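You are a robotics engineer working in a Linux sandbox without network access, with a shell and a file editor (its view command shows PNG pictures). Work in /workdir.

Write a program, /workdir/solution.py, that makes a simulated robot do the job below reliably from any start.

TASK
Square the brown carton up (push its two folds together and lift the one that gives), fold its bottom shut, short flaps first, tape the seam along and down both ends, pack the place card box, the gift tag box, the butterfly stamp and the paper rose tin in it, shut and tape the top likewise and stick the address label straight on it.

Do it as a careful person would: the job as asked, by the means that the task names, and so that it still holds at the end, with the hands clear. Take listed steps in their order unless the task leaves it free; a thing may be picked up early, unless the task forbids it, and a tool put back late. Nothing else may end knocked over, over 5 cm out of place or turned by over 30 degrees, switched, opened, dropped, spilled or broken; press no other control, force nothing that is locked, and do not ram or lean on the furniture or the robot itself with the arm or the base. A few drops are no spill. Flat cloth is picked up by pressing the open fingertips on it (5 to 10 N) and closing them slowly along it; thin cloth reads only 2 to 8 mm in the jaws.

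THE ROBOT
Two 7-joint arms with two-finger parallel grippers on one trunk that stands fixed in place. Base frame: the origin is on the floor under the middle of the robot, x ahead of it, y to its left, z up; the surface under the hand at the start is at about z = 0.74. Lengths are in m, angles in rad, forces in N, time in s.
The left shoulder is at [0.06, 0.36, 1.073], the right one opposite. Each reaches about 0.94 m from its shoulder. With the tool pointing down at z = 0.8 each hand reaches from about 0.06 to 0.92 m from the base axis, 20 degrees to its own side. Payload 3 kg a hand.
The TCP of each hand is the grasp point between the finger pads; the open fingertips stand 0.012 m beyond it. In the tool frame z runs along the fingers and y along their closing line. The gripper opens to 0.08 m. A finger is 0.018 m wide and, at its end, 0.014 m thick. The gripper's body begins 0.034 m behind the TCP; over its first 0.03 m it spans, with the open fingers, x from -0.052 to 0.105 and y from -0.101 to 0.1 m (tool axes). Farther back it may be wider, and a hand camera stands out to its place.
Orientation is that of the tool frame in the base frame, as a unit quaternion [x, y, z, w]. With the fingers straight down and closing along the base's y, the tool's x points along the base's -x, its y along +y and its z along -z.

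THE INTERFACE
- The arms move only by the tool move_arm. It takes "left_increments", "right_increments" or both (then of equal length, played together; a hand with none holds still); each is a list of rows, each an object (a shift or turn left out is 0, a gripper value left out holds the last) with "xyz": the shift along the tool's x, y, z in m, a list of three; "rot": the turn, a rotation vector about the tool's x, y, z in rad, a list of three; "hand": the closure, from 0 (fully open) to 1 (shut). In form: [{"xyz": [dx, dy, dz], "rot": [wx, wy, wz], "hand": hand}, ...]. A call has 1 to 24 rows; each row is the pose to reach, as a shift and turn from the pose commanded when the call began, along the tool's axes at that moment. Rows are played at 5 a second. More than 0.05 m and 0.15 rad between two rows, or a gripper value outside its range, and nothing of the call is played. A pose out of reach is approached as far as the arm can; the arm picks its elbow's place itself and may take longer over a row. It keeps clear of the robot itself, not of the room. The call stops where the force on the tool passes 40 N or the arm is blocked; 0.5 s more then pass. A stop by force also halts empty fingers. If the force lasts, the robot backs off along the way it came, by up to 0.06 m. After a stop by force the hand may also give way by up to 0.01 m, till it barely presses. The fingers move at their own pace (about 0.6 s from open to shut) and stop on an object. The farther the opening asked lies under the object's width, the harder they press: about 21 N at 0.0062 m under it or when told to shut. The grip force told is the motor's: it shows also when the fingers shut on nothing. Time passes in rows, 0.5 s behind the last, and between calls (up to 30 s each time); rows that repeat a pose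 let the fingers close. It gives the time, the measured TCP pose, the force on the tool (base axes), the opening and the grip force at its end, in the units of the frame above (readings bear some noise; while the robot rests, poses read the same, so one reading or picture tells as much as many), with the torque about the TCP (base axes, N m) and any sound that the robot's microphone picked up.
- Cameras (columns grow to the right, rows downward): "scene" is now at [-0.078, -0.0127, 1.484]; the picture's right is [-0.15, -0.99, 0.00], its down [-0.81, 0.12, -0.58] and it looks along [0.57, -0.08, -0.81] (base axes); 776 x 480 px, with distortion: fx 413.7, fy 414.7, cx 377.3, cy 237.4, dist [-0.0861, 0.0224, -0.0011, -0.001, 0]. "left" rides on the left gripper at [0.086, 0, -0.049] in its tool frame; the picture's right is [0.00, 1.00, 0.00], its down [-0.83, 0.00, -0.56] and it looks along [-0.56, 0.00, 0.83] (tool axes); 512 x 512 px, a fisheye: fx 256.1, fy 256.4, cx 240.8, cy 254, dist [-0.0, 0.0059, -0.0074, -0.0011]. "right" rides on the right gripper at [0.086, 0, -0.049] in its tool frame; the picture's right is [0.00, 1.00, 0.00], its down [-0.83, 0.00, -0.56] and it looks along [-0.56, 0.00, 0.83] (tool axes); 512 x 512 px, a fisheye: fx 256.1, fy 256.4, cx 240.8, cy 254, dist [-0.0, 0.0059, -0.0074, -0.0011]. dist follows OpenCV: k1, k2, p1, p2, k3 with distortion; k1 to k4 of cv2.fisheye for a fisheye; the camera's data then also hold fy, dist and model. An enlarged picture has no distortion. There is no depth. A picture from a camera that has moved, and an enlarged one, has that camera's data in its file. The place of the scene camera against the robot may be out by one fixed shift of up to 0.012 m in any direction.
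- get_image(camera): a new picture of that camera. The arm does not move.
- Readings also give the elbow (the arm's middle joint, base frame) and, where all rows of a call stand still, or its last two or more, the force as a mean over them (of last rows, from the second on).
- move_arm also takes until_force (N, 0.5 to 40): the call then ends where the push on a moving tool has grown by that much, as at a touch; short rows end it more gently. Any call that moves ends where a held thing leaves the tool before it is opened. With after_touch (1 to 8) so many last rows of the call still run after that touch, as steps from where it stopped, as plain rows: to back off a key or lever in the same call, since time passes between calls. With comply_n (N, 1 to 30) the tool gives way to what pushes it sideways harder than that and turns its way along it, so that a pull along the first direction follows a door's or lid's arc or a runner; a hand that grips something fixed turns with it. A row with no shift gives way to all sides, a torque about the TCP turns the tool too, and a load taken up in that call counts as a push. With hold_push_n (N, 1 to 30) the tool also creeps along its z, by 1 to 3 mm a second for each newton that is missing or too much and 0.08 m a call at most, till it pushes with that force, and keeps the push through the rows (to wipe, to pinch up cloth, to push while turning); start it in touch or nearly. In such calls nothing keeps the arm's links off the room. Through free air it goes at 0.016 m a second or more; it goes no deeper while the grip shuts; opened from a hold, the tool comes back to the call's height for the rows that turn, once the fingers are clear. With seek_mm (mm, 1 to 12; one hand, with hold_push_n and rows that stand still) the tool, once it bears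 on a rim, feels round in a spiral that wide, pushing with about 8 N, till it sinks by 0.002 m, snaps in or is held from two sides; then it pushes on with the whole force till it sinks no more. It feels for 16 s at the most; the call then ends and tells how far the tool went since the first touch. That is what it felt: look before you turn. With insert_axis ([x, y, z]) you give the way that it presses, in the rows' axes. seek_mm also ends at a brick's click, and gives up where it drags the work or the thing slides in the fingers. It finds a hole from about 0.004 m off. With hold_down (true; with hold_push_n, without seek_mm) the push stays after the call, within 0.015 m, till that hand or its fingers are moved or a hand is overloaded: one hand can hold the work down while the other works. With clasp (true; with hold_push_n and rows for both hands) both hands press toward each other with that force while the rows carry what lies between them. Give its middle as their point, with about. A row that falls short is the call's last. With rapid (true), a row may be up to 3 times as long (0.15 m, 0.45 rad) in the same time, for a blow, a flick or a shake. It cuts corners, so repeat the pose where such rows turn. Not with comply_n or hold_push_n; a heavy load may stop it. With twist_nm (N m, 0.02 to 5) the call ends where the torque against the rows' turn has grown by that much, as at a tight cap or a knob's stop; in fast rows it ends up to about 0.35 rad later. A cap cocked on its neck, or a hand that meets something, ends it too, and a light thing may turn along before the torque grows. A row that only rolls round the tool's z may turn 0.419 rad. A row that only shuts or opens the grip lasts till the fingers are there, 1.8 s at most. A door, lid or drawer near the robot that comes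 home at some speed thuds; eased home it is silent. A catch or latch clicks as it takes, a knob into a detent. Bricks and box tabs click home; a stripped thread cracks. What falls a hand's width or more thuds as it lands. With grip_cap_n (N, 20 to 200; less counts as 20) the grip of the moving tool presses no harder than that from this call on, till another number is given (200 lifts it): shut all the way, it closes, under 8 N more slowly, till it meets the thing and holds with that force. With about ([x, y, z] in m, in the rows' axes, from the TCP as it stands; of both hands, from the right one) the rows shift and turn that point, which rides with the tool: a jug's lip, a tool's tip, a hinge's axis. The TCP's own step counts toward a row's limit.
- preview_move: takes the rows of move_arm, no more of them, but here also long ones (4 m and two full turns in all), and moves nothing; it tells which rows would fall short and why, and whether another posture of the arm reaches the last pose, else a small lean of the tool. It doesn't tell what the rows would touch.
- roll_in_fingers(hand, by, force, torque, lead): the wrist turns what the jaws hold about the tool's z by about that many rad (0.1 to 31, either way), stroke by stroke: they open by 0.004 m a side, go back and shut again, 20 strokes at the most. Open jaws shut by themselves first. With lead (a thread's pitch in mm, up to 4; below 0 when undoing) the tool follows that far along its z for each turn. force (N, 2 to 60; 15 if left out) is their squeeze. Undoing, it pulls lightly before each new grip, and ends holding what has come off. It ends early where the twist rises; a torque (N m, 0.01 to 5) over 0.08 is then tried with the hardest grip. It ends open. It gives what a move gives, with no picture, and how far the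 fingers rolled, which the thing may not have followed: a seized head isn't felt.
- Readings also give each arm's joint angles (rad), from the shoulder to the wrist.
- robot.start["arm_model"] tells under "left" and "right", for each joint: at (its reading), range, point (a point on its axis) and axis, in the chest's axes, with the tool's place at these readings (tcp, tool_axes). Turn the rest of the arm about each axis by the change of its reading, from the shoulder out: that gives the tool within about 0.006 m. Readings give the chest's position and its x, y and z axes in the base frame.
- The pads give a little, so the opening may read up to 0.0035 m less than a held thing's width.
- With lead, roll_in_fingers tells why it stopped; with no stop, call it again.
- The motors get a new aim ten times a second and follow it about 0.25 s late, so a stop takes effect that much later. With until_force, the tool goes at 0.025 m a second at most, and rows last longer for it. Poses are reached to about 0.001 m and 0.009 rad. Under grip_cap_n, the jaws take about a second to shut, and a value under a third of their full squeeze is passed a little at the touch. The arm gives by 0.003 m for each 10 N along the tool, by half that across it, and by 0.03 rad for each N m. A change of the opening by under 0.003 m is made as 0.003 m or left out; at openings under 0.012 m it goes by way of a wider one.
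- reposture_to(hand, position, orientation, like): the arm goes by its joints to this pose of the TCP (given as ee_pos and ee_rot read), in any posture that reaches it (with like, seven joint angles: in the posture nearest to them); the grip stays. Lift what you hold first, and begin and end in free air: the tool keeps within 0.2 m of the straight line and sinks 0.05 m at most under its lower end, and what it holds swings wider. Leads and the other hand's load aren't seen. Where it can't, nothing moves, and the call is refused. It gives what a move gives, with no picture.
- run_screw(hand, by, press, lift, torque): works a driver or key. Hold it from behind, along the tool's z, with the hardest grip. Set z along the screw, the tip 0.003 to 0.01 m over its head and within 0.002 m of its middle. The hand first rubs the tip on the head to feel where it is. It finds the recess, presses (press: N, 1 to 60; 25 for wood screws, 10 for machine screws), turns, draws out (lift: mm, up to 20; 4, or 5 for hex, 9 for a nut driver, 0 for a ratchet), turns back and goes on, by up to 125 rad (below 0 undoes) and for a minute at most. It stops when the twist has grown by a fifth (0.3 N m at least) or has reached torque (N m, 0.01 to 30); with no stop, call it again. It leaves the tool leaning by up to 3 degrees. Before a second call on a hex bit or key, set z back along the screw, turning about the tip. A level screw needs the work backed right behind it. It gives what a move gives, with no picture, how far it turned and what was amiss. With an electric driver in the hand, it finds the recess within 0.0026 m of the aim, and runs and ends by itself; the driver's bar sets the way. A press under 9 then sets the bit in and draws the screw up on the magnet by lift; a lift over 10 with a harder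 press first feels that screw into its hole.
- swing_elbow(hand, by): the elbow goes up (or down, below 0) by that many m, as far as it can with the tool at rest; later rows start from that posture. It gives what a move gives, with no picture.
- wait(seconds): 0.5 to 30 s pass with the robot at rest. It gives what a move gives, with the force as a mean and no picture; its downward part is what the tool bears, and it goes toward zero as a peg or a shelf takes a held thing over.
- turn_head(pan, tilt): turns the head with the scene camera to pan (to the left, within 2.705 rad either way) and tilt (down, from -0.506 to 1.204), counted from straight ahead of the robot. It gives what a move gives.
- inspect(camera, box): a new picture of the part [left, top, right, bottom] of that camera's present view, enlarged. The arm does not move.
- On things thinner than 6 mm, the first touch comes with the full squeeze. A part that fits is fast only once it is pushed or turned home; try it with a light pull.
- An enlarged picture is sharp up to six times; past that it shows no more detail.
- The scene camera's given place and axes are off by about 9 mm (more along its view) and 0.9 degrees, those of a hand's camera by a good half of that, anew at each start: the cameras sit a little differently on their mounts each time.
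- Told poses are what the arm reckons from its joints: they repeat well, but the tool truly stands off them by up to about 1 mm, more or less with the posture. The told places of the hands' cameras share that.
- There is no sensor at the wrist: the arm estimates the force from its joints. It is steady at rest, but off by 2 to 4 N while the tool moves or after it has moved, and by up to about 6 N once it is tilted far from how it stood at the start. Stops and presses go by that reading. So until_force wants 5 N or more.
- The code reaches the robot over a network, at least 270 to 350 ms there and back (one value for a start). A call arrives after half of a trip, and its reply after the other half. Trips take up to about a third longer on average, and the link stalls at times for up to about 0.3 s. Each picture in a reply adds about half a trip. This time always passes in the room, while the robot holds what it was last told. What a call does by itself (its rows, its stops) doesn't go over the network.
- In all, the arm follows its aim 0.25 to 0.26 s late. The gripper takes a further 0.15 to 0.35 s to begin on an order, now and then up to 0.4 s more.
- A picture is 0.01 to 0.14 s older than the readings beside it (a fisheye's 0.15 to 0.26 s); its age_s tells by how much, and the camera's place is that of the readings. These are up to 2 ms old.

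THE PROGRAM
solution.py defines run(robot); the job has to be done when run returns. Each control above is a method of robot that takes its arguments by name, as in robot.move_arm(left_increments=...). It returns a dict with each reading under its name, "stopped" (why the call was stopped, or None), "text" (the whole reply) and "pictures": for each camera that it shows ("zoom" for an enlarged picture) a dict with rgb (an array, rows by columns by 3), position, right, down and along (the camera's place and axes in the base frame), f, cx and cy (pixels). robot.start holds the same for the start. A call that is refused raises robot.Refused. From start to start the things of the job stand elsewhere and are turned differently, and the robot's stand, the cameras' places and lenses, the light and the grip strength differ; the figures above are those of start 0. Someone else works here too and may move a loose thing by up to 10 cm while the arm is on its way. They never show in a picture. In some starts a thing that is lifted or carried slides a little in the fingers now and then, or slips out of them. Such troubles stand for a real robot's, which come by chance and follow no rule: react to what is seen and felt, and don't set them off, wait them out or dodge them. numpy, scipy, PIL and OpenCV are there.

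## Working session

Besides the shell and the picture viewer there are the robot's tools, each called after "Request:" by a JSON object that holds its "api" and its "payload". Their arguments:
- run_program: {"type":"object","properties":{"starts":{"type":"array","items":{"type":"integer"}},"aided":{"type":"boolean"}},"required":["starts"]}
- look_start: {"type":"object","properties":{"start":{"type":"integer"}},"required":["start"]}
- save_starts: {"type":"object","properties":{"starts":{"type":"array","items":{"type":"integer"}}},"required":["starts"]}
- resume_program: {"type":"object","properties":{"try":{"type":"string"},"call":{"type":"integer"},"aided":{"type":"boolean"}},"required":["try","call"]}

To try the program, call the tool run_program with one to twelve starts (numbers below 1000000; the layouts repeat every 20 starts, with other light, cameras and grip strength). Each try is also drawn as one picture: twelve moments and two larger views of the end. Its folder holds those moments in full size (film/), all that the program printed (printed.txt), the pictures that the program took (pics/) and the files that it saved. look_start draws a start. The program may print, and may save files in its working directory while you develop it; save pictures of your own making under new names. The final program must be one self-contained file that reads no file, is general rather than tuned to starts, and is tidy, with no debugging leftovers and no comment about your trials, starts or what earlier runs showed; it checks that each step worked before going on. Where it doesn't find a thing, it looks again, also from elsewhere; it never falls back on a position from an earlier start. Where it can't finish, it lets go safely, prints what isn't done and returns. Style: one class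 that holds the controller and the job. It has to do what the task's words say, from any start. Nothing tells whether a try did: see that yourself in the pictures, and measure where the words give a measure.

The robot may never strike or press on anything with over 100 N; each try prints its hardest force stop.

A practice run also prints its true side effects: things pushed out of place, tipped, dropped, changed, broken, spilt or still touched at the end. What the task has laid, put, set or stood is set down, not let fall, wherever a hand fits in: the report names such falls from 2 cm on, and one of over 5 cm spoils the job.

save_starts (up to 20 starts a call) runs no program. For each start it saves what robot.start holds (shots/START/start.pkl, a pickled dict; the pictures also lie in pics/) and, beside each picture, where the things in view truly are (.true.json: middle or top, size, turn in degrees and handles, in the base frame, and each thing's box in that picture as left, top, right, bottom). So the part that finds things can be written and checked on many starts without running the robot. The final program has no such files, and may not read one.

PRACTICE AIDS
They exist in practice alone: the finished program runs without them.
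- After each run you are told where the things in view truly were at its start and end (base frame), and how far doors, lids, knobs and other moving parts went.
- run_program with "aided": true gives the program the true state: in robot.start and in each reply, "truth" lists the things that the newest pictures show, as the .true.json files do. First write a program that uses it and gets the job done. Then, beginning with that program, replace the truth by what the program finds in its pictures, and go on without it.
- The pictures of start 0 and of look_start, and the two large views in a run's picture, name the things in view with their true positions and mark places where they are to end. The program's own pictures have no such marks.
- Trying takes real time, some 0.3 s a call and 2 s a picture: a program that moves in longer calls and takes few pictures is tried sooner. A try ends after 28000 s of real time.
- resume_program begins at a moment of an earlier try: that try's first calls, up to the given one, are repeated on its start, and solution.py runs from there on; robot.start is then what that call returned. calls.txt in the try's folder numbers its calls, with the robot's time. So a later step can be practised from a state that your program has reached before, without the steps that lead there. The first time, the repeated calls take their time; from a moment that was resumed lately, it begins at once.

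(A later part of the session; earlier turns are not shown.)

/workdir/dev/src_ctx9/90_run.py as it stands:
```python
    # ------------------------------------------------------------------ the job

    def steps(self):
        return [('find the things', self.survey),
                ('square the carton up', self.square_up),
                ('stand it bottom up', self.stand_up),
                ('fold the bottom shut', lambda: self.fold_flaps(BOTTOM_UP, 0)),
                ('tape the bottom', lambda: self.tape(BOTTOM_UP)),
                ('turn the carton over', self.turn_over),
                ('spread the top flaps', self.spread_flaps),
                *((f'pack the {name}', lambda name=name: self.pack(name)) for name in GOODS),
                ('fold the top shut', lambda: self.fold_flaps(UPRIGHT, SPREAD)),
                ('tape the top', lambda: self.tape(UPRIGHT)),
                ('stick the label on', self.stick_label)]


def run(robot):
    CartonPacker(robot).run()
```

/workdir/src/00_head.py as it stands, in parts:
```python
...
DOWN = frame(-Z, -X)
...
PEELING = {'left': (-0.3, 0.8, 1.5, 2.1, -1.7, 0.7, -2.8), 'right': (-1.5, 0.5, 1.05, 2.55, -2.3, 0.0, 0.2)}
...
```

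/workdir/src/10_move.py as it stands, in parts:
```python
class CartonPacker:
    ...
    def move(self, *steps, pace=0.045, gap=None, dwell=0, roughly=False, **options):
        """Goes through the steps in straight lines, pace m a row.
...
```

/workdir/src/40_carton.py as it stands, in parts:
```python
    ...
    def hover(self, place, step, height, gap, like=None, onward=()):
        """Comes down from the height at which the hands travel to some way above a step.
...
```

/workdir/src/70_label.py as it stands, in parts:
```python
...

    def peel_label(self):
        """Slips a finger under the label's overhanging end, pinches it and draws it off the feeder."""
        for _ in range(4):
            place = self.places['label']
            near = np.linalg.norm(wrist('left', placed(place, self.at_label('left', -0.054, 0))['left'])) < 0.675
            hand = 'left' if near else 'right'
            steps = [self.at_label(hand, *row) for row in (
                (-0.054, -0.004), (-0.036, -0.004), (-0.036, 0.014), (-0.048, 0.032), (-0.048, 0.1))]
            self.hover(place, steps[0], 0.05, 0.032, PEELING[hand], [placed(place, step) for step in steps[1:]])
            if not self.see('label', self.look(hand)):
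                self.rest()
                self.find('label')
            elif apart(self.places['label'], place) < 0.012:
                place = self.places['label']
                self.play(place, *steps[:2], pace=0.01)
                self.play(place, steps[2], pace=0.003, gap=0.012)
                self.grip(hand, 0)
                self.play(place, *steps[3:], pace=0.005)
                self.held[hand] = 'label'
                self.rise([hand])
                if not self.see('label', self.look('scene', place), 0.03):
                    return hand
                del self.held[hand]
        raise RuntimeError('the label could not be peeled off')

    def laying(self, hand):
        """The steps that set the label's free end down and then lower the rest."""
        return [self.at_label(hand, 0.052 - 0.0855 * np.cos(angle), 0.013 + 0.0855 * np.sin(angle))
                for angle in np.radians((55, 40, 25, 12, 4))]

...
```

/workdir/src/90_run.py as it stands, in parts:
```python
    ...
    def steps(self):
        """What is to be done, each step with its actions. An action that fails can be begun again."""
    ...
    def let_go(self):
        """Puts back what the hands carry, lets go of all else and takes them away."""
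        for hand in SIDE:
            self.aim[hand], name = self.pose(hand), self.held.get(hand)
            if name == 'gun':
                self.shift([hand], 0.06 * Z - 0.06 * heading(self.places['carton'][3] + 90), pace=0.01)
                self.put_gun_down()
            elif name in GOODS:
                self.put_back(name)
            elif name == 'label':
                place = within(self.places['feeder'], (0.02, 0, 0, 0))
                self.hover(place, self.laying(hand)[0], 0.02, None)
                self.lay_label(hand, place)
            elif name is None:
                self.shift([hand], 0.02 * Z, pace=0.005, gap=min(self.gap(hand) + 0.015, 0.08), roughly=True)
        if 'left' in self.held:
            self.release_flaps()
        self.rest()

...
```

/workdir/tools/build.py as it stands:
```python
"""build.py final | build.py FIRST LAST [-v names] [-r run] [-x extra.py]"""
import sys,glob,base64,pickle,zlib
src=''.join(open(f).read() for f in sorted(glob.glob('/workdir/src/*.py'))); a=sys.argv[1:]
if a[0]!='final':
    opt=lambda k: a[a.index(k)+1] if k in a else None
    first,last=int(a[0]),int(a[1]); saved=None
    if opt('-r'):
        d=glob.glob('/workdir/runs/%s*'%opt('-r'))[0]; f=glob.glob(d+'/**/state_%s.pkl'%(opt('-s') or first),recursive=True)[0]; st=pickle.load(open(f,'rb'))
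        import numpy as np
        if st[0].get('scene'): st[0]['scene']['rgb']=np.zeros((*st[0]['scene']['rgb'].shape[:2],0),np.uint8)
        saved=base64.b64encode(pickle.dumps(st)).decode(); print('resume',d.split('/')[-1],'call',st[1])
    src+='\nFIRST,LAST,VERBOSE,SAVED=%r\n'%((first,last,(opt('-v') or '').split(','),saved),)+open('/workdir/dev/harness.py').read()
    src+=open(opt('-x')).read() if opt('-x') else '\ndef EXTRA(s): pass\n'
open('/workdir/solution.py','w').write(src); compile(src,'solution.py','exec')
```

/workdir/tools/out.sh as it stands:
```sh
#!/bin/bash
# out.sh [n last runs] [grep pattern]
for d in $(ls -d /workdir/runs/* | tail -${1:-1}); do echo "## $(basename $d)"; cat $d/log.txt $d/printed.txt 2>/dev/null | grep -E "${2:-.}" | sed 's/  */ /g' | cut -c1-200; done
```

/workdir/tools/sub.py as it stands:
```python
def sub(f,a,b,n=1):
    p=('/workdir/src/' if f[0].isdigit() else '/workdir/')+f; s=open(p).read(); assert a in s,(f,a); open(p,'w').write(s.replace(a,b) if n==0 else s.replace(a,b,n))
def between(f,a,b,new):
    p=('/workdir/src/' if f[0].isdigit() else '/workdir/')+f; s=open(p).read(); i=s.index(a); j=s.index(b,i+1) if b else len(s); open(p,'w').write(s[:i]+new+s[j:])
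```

Request:
{"api": "run_program", "payload": {"starts": [10,13,5], "aided": true}}

```text
start 10: the program ran to its end; ended at 102 s after 44 calls; force stops 0; side effects: none; picture: runs/078_start10/film.png
truly, at the start (base frame, m): brown carton middle [0.439, 0.207, 0.742], turned -79.0 degrees; place card box middle [0.639, 0.53, 0.762], turned -140.0 degrees; brown carton inside top [0.395, 0.198, 0.818], turned -79.0 degrees; gift tag box middle [0.569, 0.467, 0.76], turned -140.0 degrees; butterfly stamp middle [0.554, 0.631, 0.759], turned -135.0 degrees; paper rose tin middle [0.482, 0.57, 0.762], turned -140.0 degrees; address label middle [0.406, -0.306, 0.815], turned -82.0 degrees; brown carton back wall middle [0.468, 0.06, 0.751], turned to 178.0 degrees (shut 90.0, open 0.0); brown carton back top flap middle [0.555, 0.077, 0.751], turned to -0.0 degrees (shut 90.0, open 0.0); brown carton back bottom flap middle [0.381, 0.042, 0.751], turned to 0.0 degrees (shut 90.0, open 0.0); carton leaflet middle [0.705, 0.156, 0.873], turned -89.0 degrees; order board middle [0.563, 0.547, 0.743], turned -140.0 degrees; brown carton front top flap middle [0.526, 0.224, 0.742], turned to 0.0 degrees (shut 90.0, open 0.0); brown carton left wall middle [0.432, 0.241, 0.748], turned to 2.0 degrees (shut 90.0, open 0.0); brown carton front bottom flap middle [0.352, 0.189, 0.742], turned to 0.0 degrees (shut 90.0, open 0.0); brown carton left top flap middle [0.515, 0.258, 0.748], turned to 0.0 degrees (shut 90.0, open 0.0)
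truly, at the end (base frame, m): place card box middle [0.639, 0.53, 0.762], turned -140.0 degrees; brown carton inside top [0.395, 0.198, 0.818], turned -79.0 degrees; gift tag box middle [0.569, 0.467, 0.76], turned -140.0 degrees; butterfly stamp middle [0.554, 0.631, 0.759], turned -135.0 degrees; paper rose tin middle [0.482, 0.57, 0.762], turned -140.0 degrees; address label middle [0.431, -0.306, 0.815], turned -80.0 degrees; label feeder middle [0.432, -0.302, 0.777], turned -82.0 degrees; carton leaflet middle [0.705, 0.156, 0.873], turned -89.0 degrees; order board middle [0.563, 0.547, 0.743], turned -140.0 degrees; brown carton left top flap middle [0.515, 0.258, 0.748], turned to 0.0 degrees (shut 90.0, open 0.0); tea towel middle [0.695, -0.586, 0.756], its own corners [[0.67, -0.513, 0.741], [0.567, -0.609, 0.741], [0.812, -0.639, 0.744], [0.743, -0.471, 0.742]], 28% lying open; brown carton front top flap middle [0.526, 0.224, 0.742], turned to 0.0 degrees (shut 90.0, open 0.0); brown carton left wall middle [0.432, 0.241, 0.748], turned to 2.0 degrees (shut 90.0, open 0.0); red parcel tape gun middle [0.414, -0.124, 0.769], turned -12.0 degrees
truly, parts that move: brown carton back wall turns from 90 (shut) to 0 (open) degrees: 178 at the start, 178 to 178 on the way, 178 at the end; brown carton back top flap turns from 90 (shut) to 0 (open) degrees: -0 at the start, -0 to -0 on the way, -0 at the end; brown carton back bottom flap turns from 90 (shut) to 0 (open) degrees: 0 at the start, 0 to 0 on the way, 0 at the end; brown carton front top flap turns from 90 (shut) to 0 (open) degrees: 0 at the start, 0 to 0 on the way, 0 at the end; brown carton left wall turns from 90 (shut) to 0 (open) degrees: 2 at the start, 2 to 2 on the way, 2 at the end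; brown carton front bottom flap turns from 90 (shut) to 0 (open) degrees: 0 at the start, 0 to 0 on the way, 0 at the end; brown carton left top flap turns from 90 (shut) to 0 (open) degrees: 0 at the start, 0 to 0 on the way, 0 at the end; brown carton right bottom flap turns from 90 (shut) to 0 (open) degrees: -0 at the start, -0 to -0 on the way, -0 at the end

start 13: the program ran to its end; ended at 69 s after 36 calls; force stops 0; side effects: oc label is still touched; picture: runs/078_start13/film.png
truly, at the start (base frame, m): brown carton middle [0.416, 0.106, 0.742], turned -80.0 degrees; place card box middle [0.405, 0.375, 0.762], turned 122.0 degrees; brown carton inside top [0.372, 0.098, 0.818], turned -80.0 degrees; gift tag box middle [0.353, 0.454, 0.76], turned 122.0 degrees; butterfly stamp middle [0.518, 0.445, 0.759], turned 127.0 degrees; paper rose tin middle [0.468, 0.525, 0.762], turned 122.0 degrees; address label middle [0.459, -0.399, 0.815], turned -115.0 degrees; carton leaflet middle [0.748, 0.004, 0.873], turned -98.0 degrees; order board middle [0.433, 0.448, 0.743], turned 122.0 degrees; brown carton back top flap middle [0.531, -0.026, 0.751], turned to 0.0 degrees (shut 90.0, open 0.0); brown carton back wall middle [0.443, -0.042, 0.751], turned to 178.0 degrees (shut 90.0, open 0.0); brown carton front top flap middle [0.504, 0.122, 0.742], turned to 0.0 degrees (shut 90.0, open 0.0); brown carton left top flap middle [0.493, 0.156, 0.748], turned to 0.0 degrees (shut 90.0, open 0.0); red parcel tape gun middle [0.443, -0.21, 0.769], turned -6.0 degrees; brown carton left wall middle [0.41, 0.14, 0.748], turned to 2.0 degrees (shut 90.0, open 0.0); brown carton back bottom flap middle [0.356, -0.058, 0.751], turned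 to 0.0 degrees (shut 90.0, open 0.0)
truly, at the end (base frame, m): place card box middle [0.405, 0.375, 0.762], turned 122.0 degrees; brown carton inside top [0.372, 0.098, 0.818], turned -80.0 degrees; gift tag box middle [0.353, 0.454, 0.76], turned 122.0 degrees; butterfly stamp middle [0.518, 0.445, 0.759], turned 127.0 degrees; address label middle [0.502, -0.406, 1.002], turned -111.0 degrees; label feeder middle [0.482, -0.411, 0.777], turned -115.0 degrees; red parcel tape gun middle [0.443, -0.21, 0.769], turned -6.0 degrees; tea towel middle [0.695, -0.686, 0.756], its own corners [[0.67, -0.613, 0.741], [0.567, -0.709, 0.741], [0.812, -0.739, 0.744], [0.743, -0.571, 0.742]], 28% lying open; brown carton right bottom flap middle [0.366, -0.091, 0.744], turned to -0.0 degrees (shut 90.0, open 0.0)
truly, parts that move: brown carton back top flap turns from 90 (shut) to 0 (open) degrees: 0 at the start, 0 to 0 on the way, 0 at the end; brown carton back wall turns from 90 (shut) to 0 (open) degrees: 178 at the start, 178 to 178 on the way, 178 at the end; brown carton front top flap turns from 90 (shut) to 0 (open) degrees: 0 at the start, 0 to 0 on the way, 0 at the end; brown carton left top flap turns from 90 (shut) to 0 (open) degrees: 0 at the start, 0 to 0 on the way, 0 at the end; brown carton left wall turns from 90 (shut) to 0 (open) degrees: 2 at the start, 2 to 2 on the way, 2 at the end; brown carton back bottom flap turns from 90 (shut) to 0 (open) degrees: 0 at the start, 0 to 0 on the way, 0 at the end; brown carton right bottom flap turns from 90 (shut) to 0 (open) degrees: -0 at the start, -0 to -0 on the way, -0 at the end; brown carton right top flap turns from 90 (shut) to 0 (open) degrees: -0 at the start, -0 to -0 on the way, -0 at the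 end

start 5: the program ran to its end; ended at 82 s after 37 calls; force stops 0; side effects: oc label is still touched; picture: runs/078_start5/film.png
truly, at the start (base frame, m): brown carton middle [0.494, 0.221, 0.742], turned -97.0 degrees; place card box middle [0.544, 0.445, 0.762], turned -170.0 degrees; brown carton inside top [0.449, 0.227, 0.818], turned -97.0 degrees; gift tag box middle [0.452, 0.427, 0.76], turned -170.0 degrees; butterfly stamp middle [0.522, 0.576, 0.759], turned -165.0 degrees; paper rose tin middle [0.429, 0.56, 0.762], turned -170.0 degrees; address label middle [0.433, -0.347, 0.815], turned -128.0 degrees; brown carton back wall middle [0.476, 0.073, 0.751], turned to 178.0 degrees (shut 90.0, open 0.0); brown carton back top flap middle [0.564, 0.062, 0.751], turned to 0.0 degrees (shut 90.0, open 0.0); brown carton back bottom flap middle [0.387, 0.083, 0.751], turned to 0.0 degrees (shut 90.0, open 0.0); order board middle [0.488, 0.499, 0.743], turned -170.0 degrees; red parcel tape gun middle [0.504, -0.174, 0.769], turned 10.0 degrees; brown carton front top flap middle [0.582, 0.211, 0.742], turned to 0.0 degrees (shut 90.0, open 0.0); brown carton front bottom flap middle [0.405, 0.232, 0.742], turned to 0.0 degrees (shut 90.0, open 0.0); brown carton left wall middle [0.498, 0.256, 0.748], turned to 2.0 degrees (shut 90.0, open 0.0); brown carton left top flap middle [0.582, 0.246, 0.748], turned to 0.0 degrees (shut 90.0, open 0.0)
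truly, at the end (base frame, m): place card box middle [0.544, 0.445, 0.762], turned -170.0 degrees; brown carton inside top [0.449, 0.227, 0.818], turned -97.0 degrees; gift tag box middle [0.452, 0.427, 0.76], turned -170.0 degrees; butterfly stamp middle [0.522, 0.576, 0.759], turned -165.0 degrees; paper rose tin middle [0.429, 0.56, 0.762], turned -170.0 degrees; address label middle [0.469, -0.341, 1.005], turned -119.0 degrees; label feeder middle [0.453, -0.363, 0.777], turned -128.0 degrees; red parcel tape gun middle [0.504, -0.174, 0.769], turned 10.0 degrees; tea towel middle [0.745, -0.636, 0.756], its own corners [[0.72, -0.563, 0.741], [0.617, -0.659, 0.741], [0.862, -0.689, 0.744], [0.793, -0.521, 0.742]], 28% lying open
truly, parts that move: brown carton back wall turns from 90 (shut) to 0 (open) degrees: 178 at the start, 178 to 178 on the way, 178 at the end; brown carton back top flap turns from 90 (shut) to 0 (open) degrees: 0 at the start, 0 to 0 on the way, 0 at the end; brown carton back bottom flap turns from 90 (shut) to 0 (open) degrees: 0 at the start, 0 to 0 on the way, 0 at the end; brown carton front top flap turns from 90 (shut) to 0 (open) degrees: 0 at the start, 0 to 0 on the way, 0 at the end; brown carton front bottom flap turns from 90 (shut) to 0 (open) degrees: 0 at the start, 0 to 0 on the way, 0 at the end; brown carton left wall turns from 90 (shut) to 0 (open) degrees: 2 at the start, 2 to 2 on the way, 2 at the end; brown carton left top flap turns from 90 (shut) to 0 (open) degrees: 0 at the start, 0 to 0 on the way, 0 at the end; brown carton left bottom flap turns from 90 (shut) to 0 (open) degrees: 0 at the start, 0 to 0 on the way, 0 at the end
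```

```bash
cd /workdir && tools/out.sh 3
```

```text
## 078_start10
== 1 find the things: call 19 t 39 flat c 1.7 -2.0 -0.2 | gun 1.5 -1.5 0.6 | feeder 1.9 -0.4 0.8 | board 0.8 -1.4 0.0 | leafle 2.3 -5.7 -0.2 | | place -0.2 -0.4 0.1 | gift t -0.8 -0.6 -0.3 | butter -0
 #20 repose left ['EXTRA', 'peel_label'] True [-0.6 0.7 1.8 2.4 -1.7 0.8 -2.5]
 #24 peel_label:1227 l[ 0.1 -2.1 -1.5] 0.032 [ 0.4 1.1 1. 1.7 -2.1 0.9 -2.3]
 #25 peel_label:1228 l[ 0.2 -2.8 -3.3] 0.012 [ 0.4 1.1 1. 1.7 -2.1 0.9 -2.3]
 #26 peel_label:1229 l[ 2.7 -0.8 1.5] 0.000 [ 0.4 1.1 1. 1.7 -2.1 0.9 -2.3]
 #27 peel_label:1230 l[ 1.4 -2.9 -3. ] 0.000 [ 0.3 1. 1.1 1.8 -1.9 0.9 -2.4]
 #28 peel_label:1232 l[ 0.6 -2.5 -2.2] 0.000 [-0.6 0.6 1.7 2.4 -1.7 0.8 -2.5]
 #29 see label False score 0.12 moved [0. 0. 0.] err label 29.5 -175.7 -0.0
hand left [-0.6 0.6 1.7 2.4 -1.7 0.8 -2.5]
 #30 repose left ['run', 'EXTRA'] True [-1. 0.5 1.9 2.3 -1.4 1.4 -2. ]
lay [-0.8 0.5 1.7 2.4 -1.4 1.2 -1.9]
back label -22.5 -0.7 -2.0
## 078_start13
== 1 find the things: call 19 t 35 flat c 1.2 -4.8 -0.3 | gun 0.8 -1.7 0.8 | feeder 2.3 -1.4 0.7 | board 3.0 0.8 -0.2 | leafle 5.4 -4.4 0.5 | | place 1.5 1.2 -0.7 | gift t 2.4 -0.8 -0.6 | butter 1.0 0
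 #20 repose left ['EXTRA', 'peel_label'] True [-0. 1. 1.3 1.8 -1.5 0.5 -3.4]
 #24 peel_label:1227 l[-3.3 -0.4 0.2] 0.032 [ 0.4 1.4 1. 1.3 -1.8 0.4 -3.3]
 #25 peel_label:1228 l[-1.5 -1.1 -1.2] 0.012 [ 0.4 1.4 1. 1.3 -1.8 0.4 -3.3]
 #26 peel_label:1229 l[-0.7 0.3 3.3] 0.000 [ 0.4 1.4 1. 1.3 -1.8 0.4 -3.3]
 #27 peel_label:1230 l[-2.4 0. 0.1] 0.000 [ 0.3 1.2 1.1 1.4 -1.7 0.5 -3.3]
 #28 peel_label:1232 l[-0.9 -0.5 -0.9] 0.000 [-0. 1. 1.3 1.8 -1.5 0.6 -3.4]
 #29 see label False score 0.09 moved [0. 0. 0.] err label 28.6 -91.1 0.1
hand left [-0. 1. 1.3 1.8 -1.5 0.6 -3.4]
 #30 repose left ['run', 'EXTRA'] True [-0.9 0.7 1.9 2.3 -1.4 1.5 -2. ]
lay [-0.8 0.6 1.7 2.4 -1.5 1.4 -1.9]
FAILED at call 35 RuntimeError('the left hand fell short of its pose') ['EXTRA:1465', 'let_go:1301', 'hover:795', 'move:310']
left [ 0.48 -0.394 1.049] [ 2.7 15.4 -1.8] [ 0.32 1.31 1.39 1.21 -1.59 0.74 -3.59]
right [ 0.6 -0.405 1.081] [ -3.1 -13.8 1.3] [-1.59 0.58 1.7 2.04 -0.58 1.25 0.31]
## 078_start5
== 1 find the things: call 20 t 41 flat c -2.7 0.4 -0.7 | gun -0.6 1.1 0.1 | feeder -0.5 0.6 1.4 | board -0.5 -1.5 0.3 | leafle 4.1 -2.3 0.2 | | place 1.2 1.0 0.1 | gift t 1.1 -0.6 -0.5 | butter -0.4 
 #21 repose left ['EXTRA', 'peel_label'] True [ 1.9 0.6 -0.9 1.8 1.4 0.5 0.9]
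 #25 peel_label:1227 l[ 1. -1. -1.6] 0.032 [ 1.6 1. -0.6 1.6 1.9 0.5 0.4]
 #26 peel_label:1228 l[ 1.6 -2.7 -0.5] 0.012 [ 1.6 0.9 -0.6 1.6 1.9 0.5 0.5]
 #27 peel_label:1229 l[ 3.1 -3.2 3.1] 0.000 [ 1.7 0.9 -0.6 1.6 1.9 0.5 0.5]
 #28 peel_label:1230 l[ 1.7 -2. -0.9] 0.000 [ 1.7 0.7 -0.7 1.7 1.7 0.5 0.6]
 #29 peel_label:1232 l[ 2.9 -2.2 -0.5] 0.000 [ 1.8 0.6 -0.8 1.7 1.4 0.6 0.9]
 #30 see label False score 0.10 moved [0. 0. 0.] err label 26.0 -18.4 0.3
hand left [ 1.8 0.6 -0.8 1.7 1.4 0.6 0.9]
 #31 repose left ['run', 'EXTRA'] True [-1. 0.5 1.9 2.3 -1.4 1.4 -2. ]
lay [-0.8 0.5 1.7 2.4 -1.4 1.2 -1.9]
FAILED at call 36 RuntimeError('the left hand fell short of its pose') ['EXTRA:1465', 'let_go:1301', 'hover:795', 'move:310']
left [ 0.447 -0.326 1.052] [ 1.3 -1.4 0. ] [ 0.04 1.27 1.46 1.59 -1.59 0.72 -3.64]
right [ 0.6 -0.401 1.08 ] [ 0.4 0.3 -0.9] [-1.59 0.56 1.7 2.04 -0.6 1.24 0.35]
```

```bash
cd /workdir && python3 - <<'EOF'
exec(open('/workdir/tools/sub.py').read())
sub('70_label.py','''    def peel_label(self):''','''    def make_way(self, hand):
        """Takes the right hand away from the feeder if the left one is to work there."""
        if hand == 'left':
            self.move({'right': (np.array([0.7, -0.5, 1.17]), DOWN)})

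    def peel_label(self):''')
sub('70_label.py','''            self.hover(place, steps[0], 0.05, 0.032, PEELING''','''            self.make_way(hand)
            self.hover(place, steps[0], 0.05, 0.032, PEELING''')
sub('90_run.py','''                self.hover(place, self.laying(hand)[0], 0.02, None)''','''                self.make_way(hand)
                self.hover(place, self.laying(hand)[0], 0.02, None)''')
EOF
python3 tools/build.py 0 14
```

```text
(no output)
```

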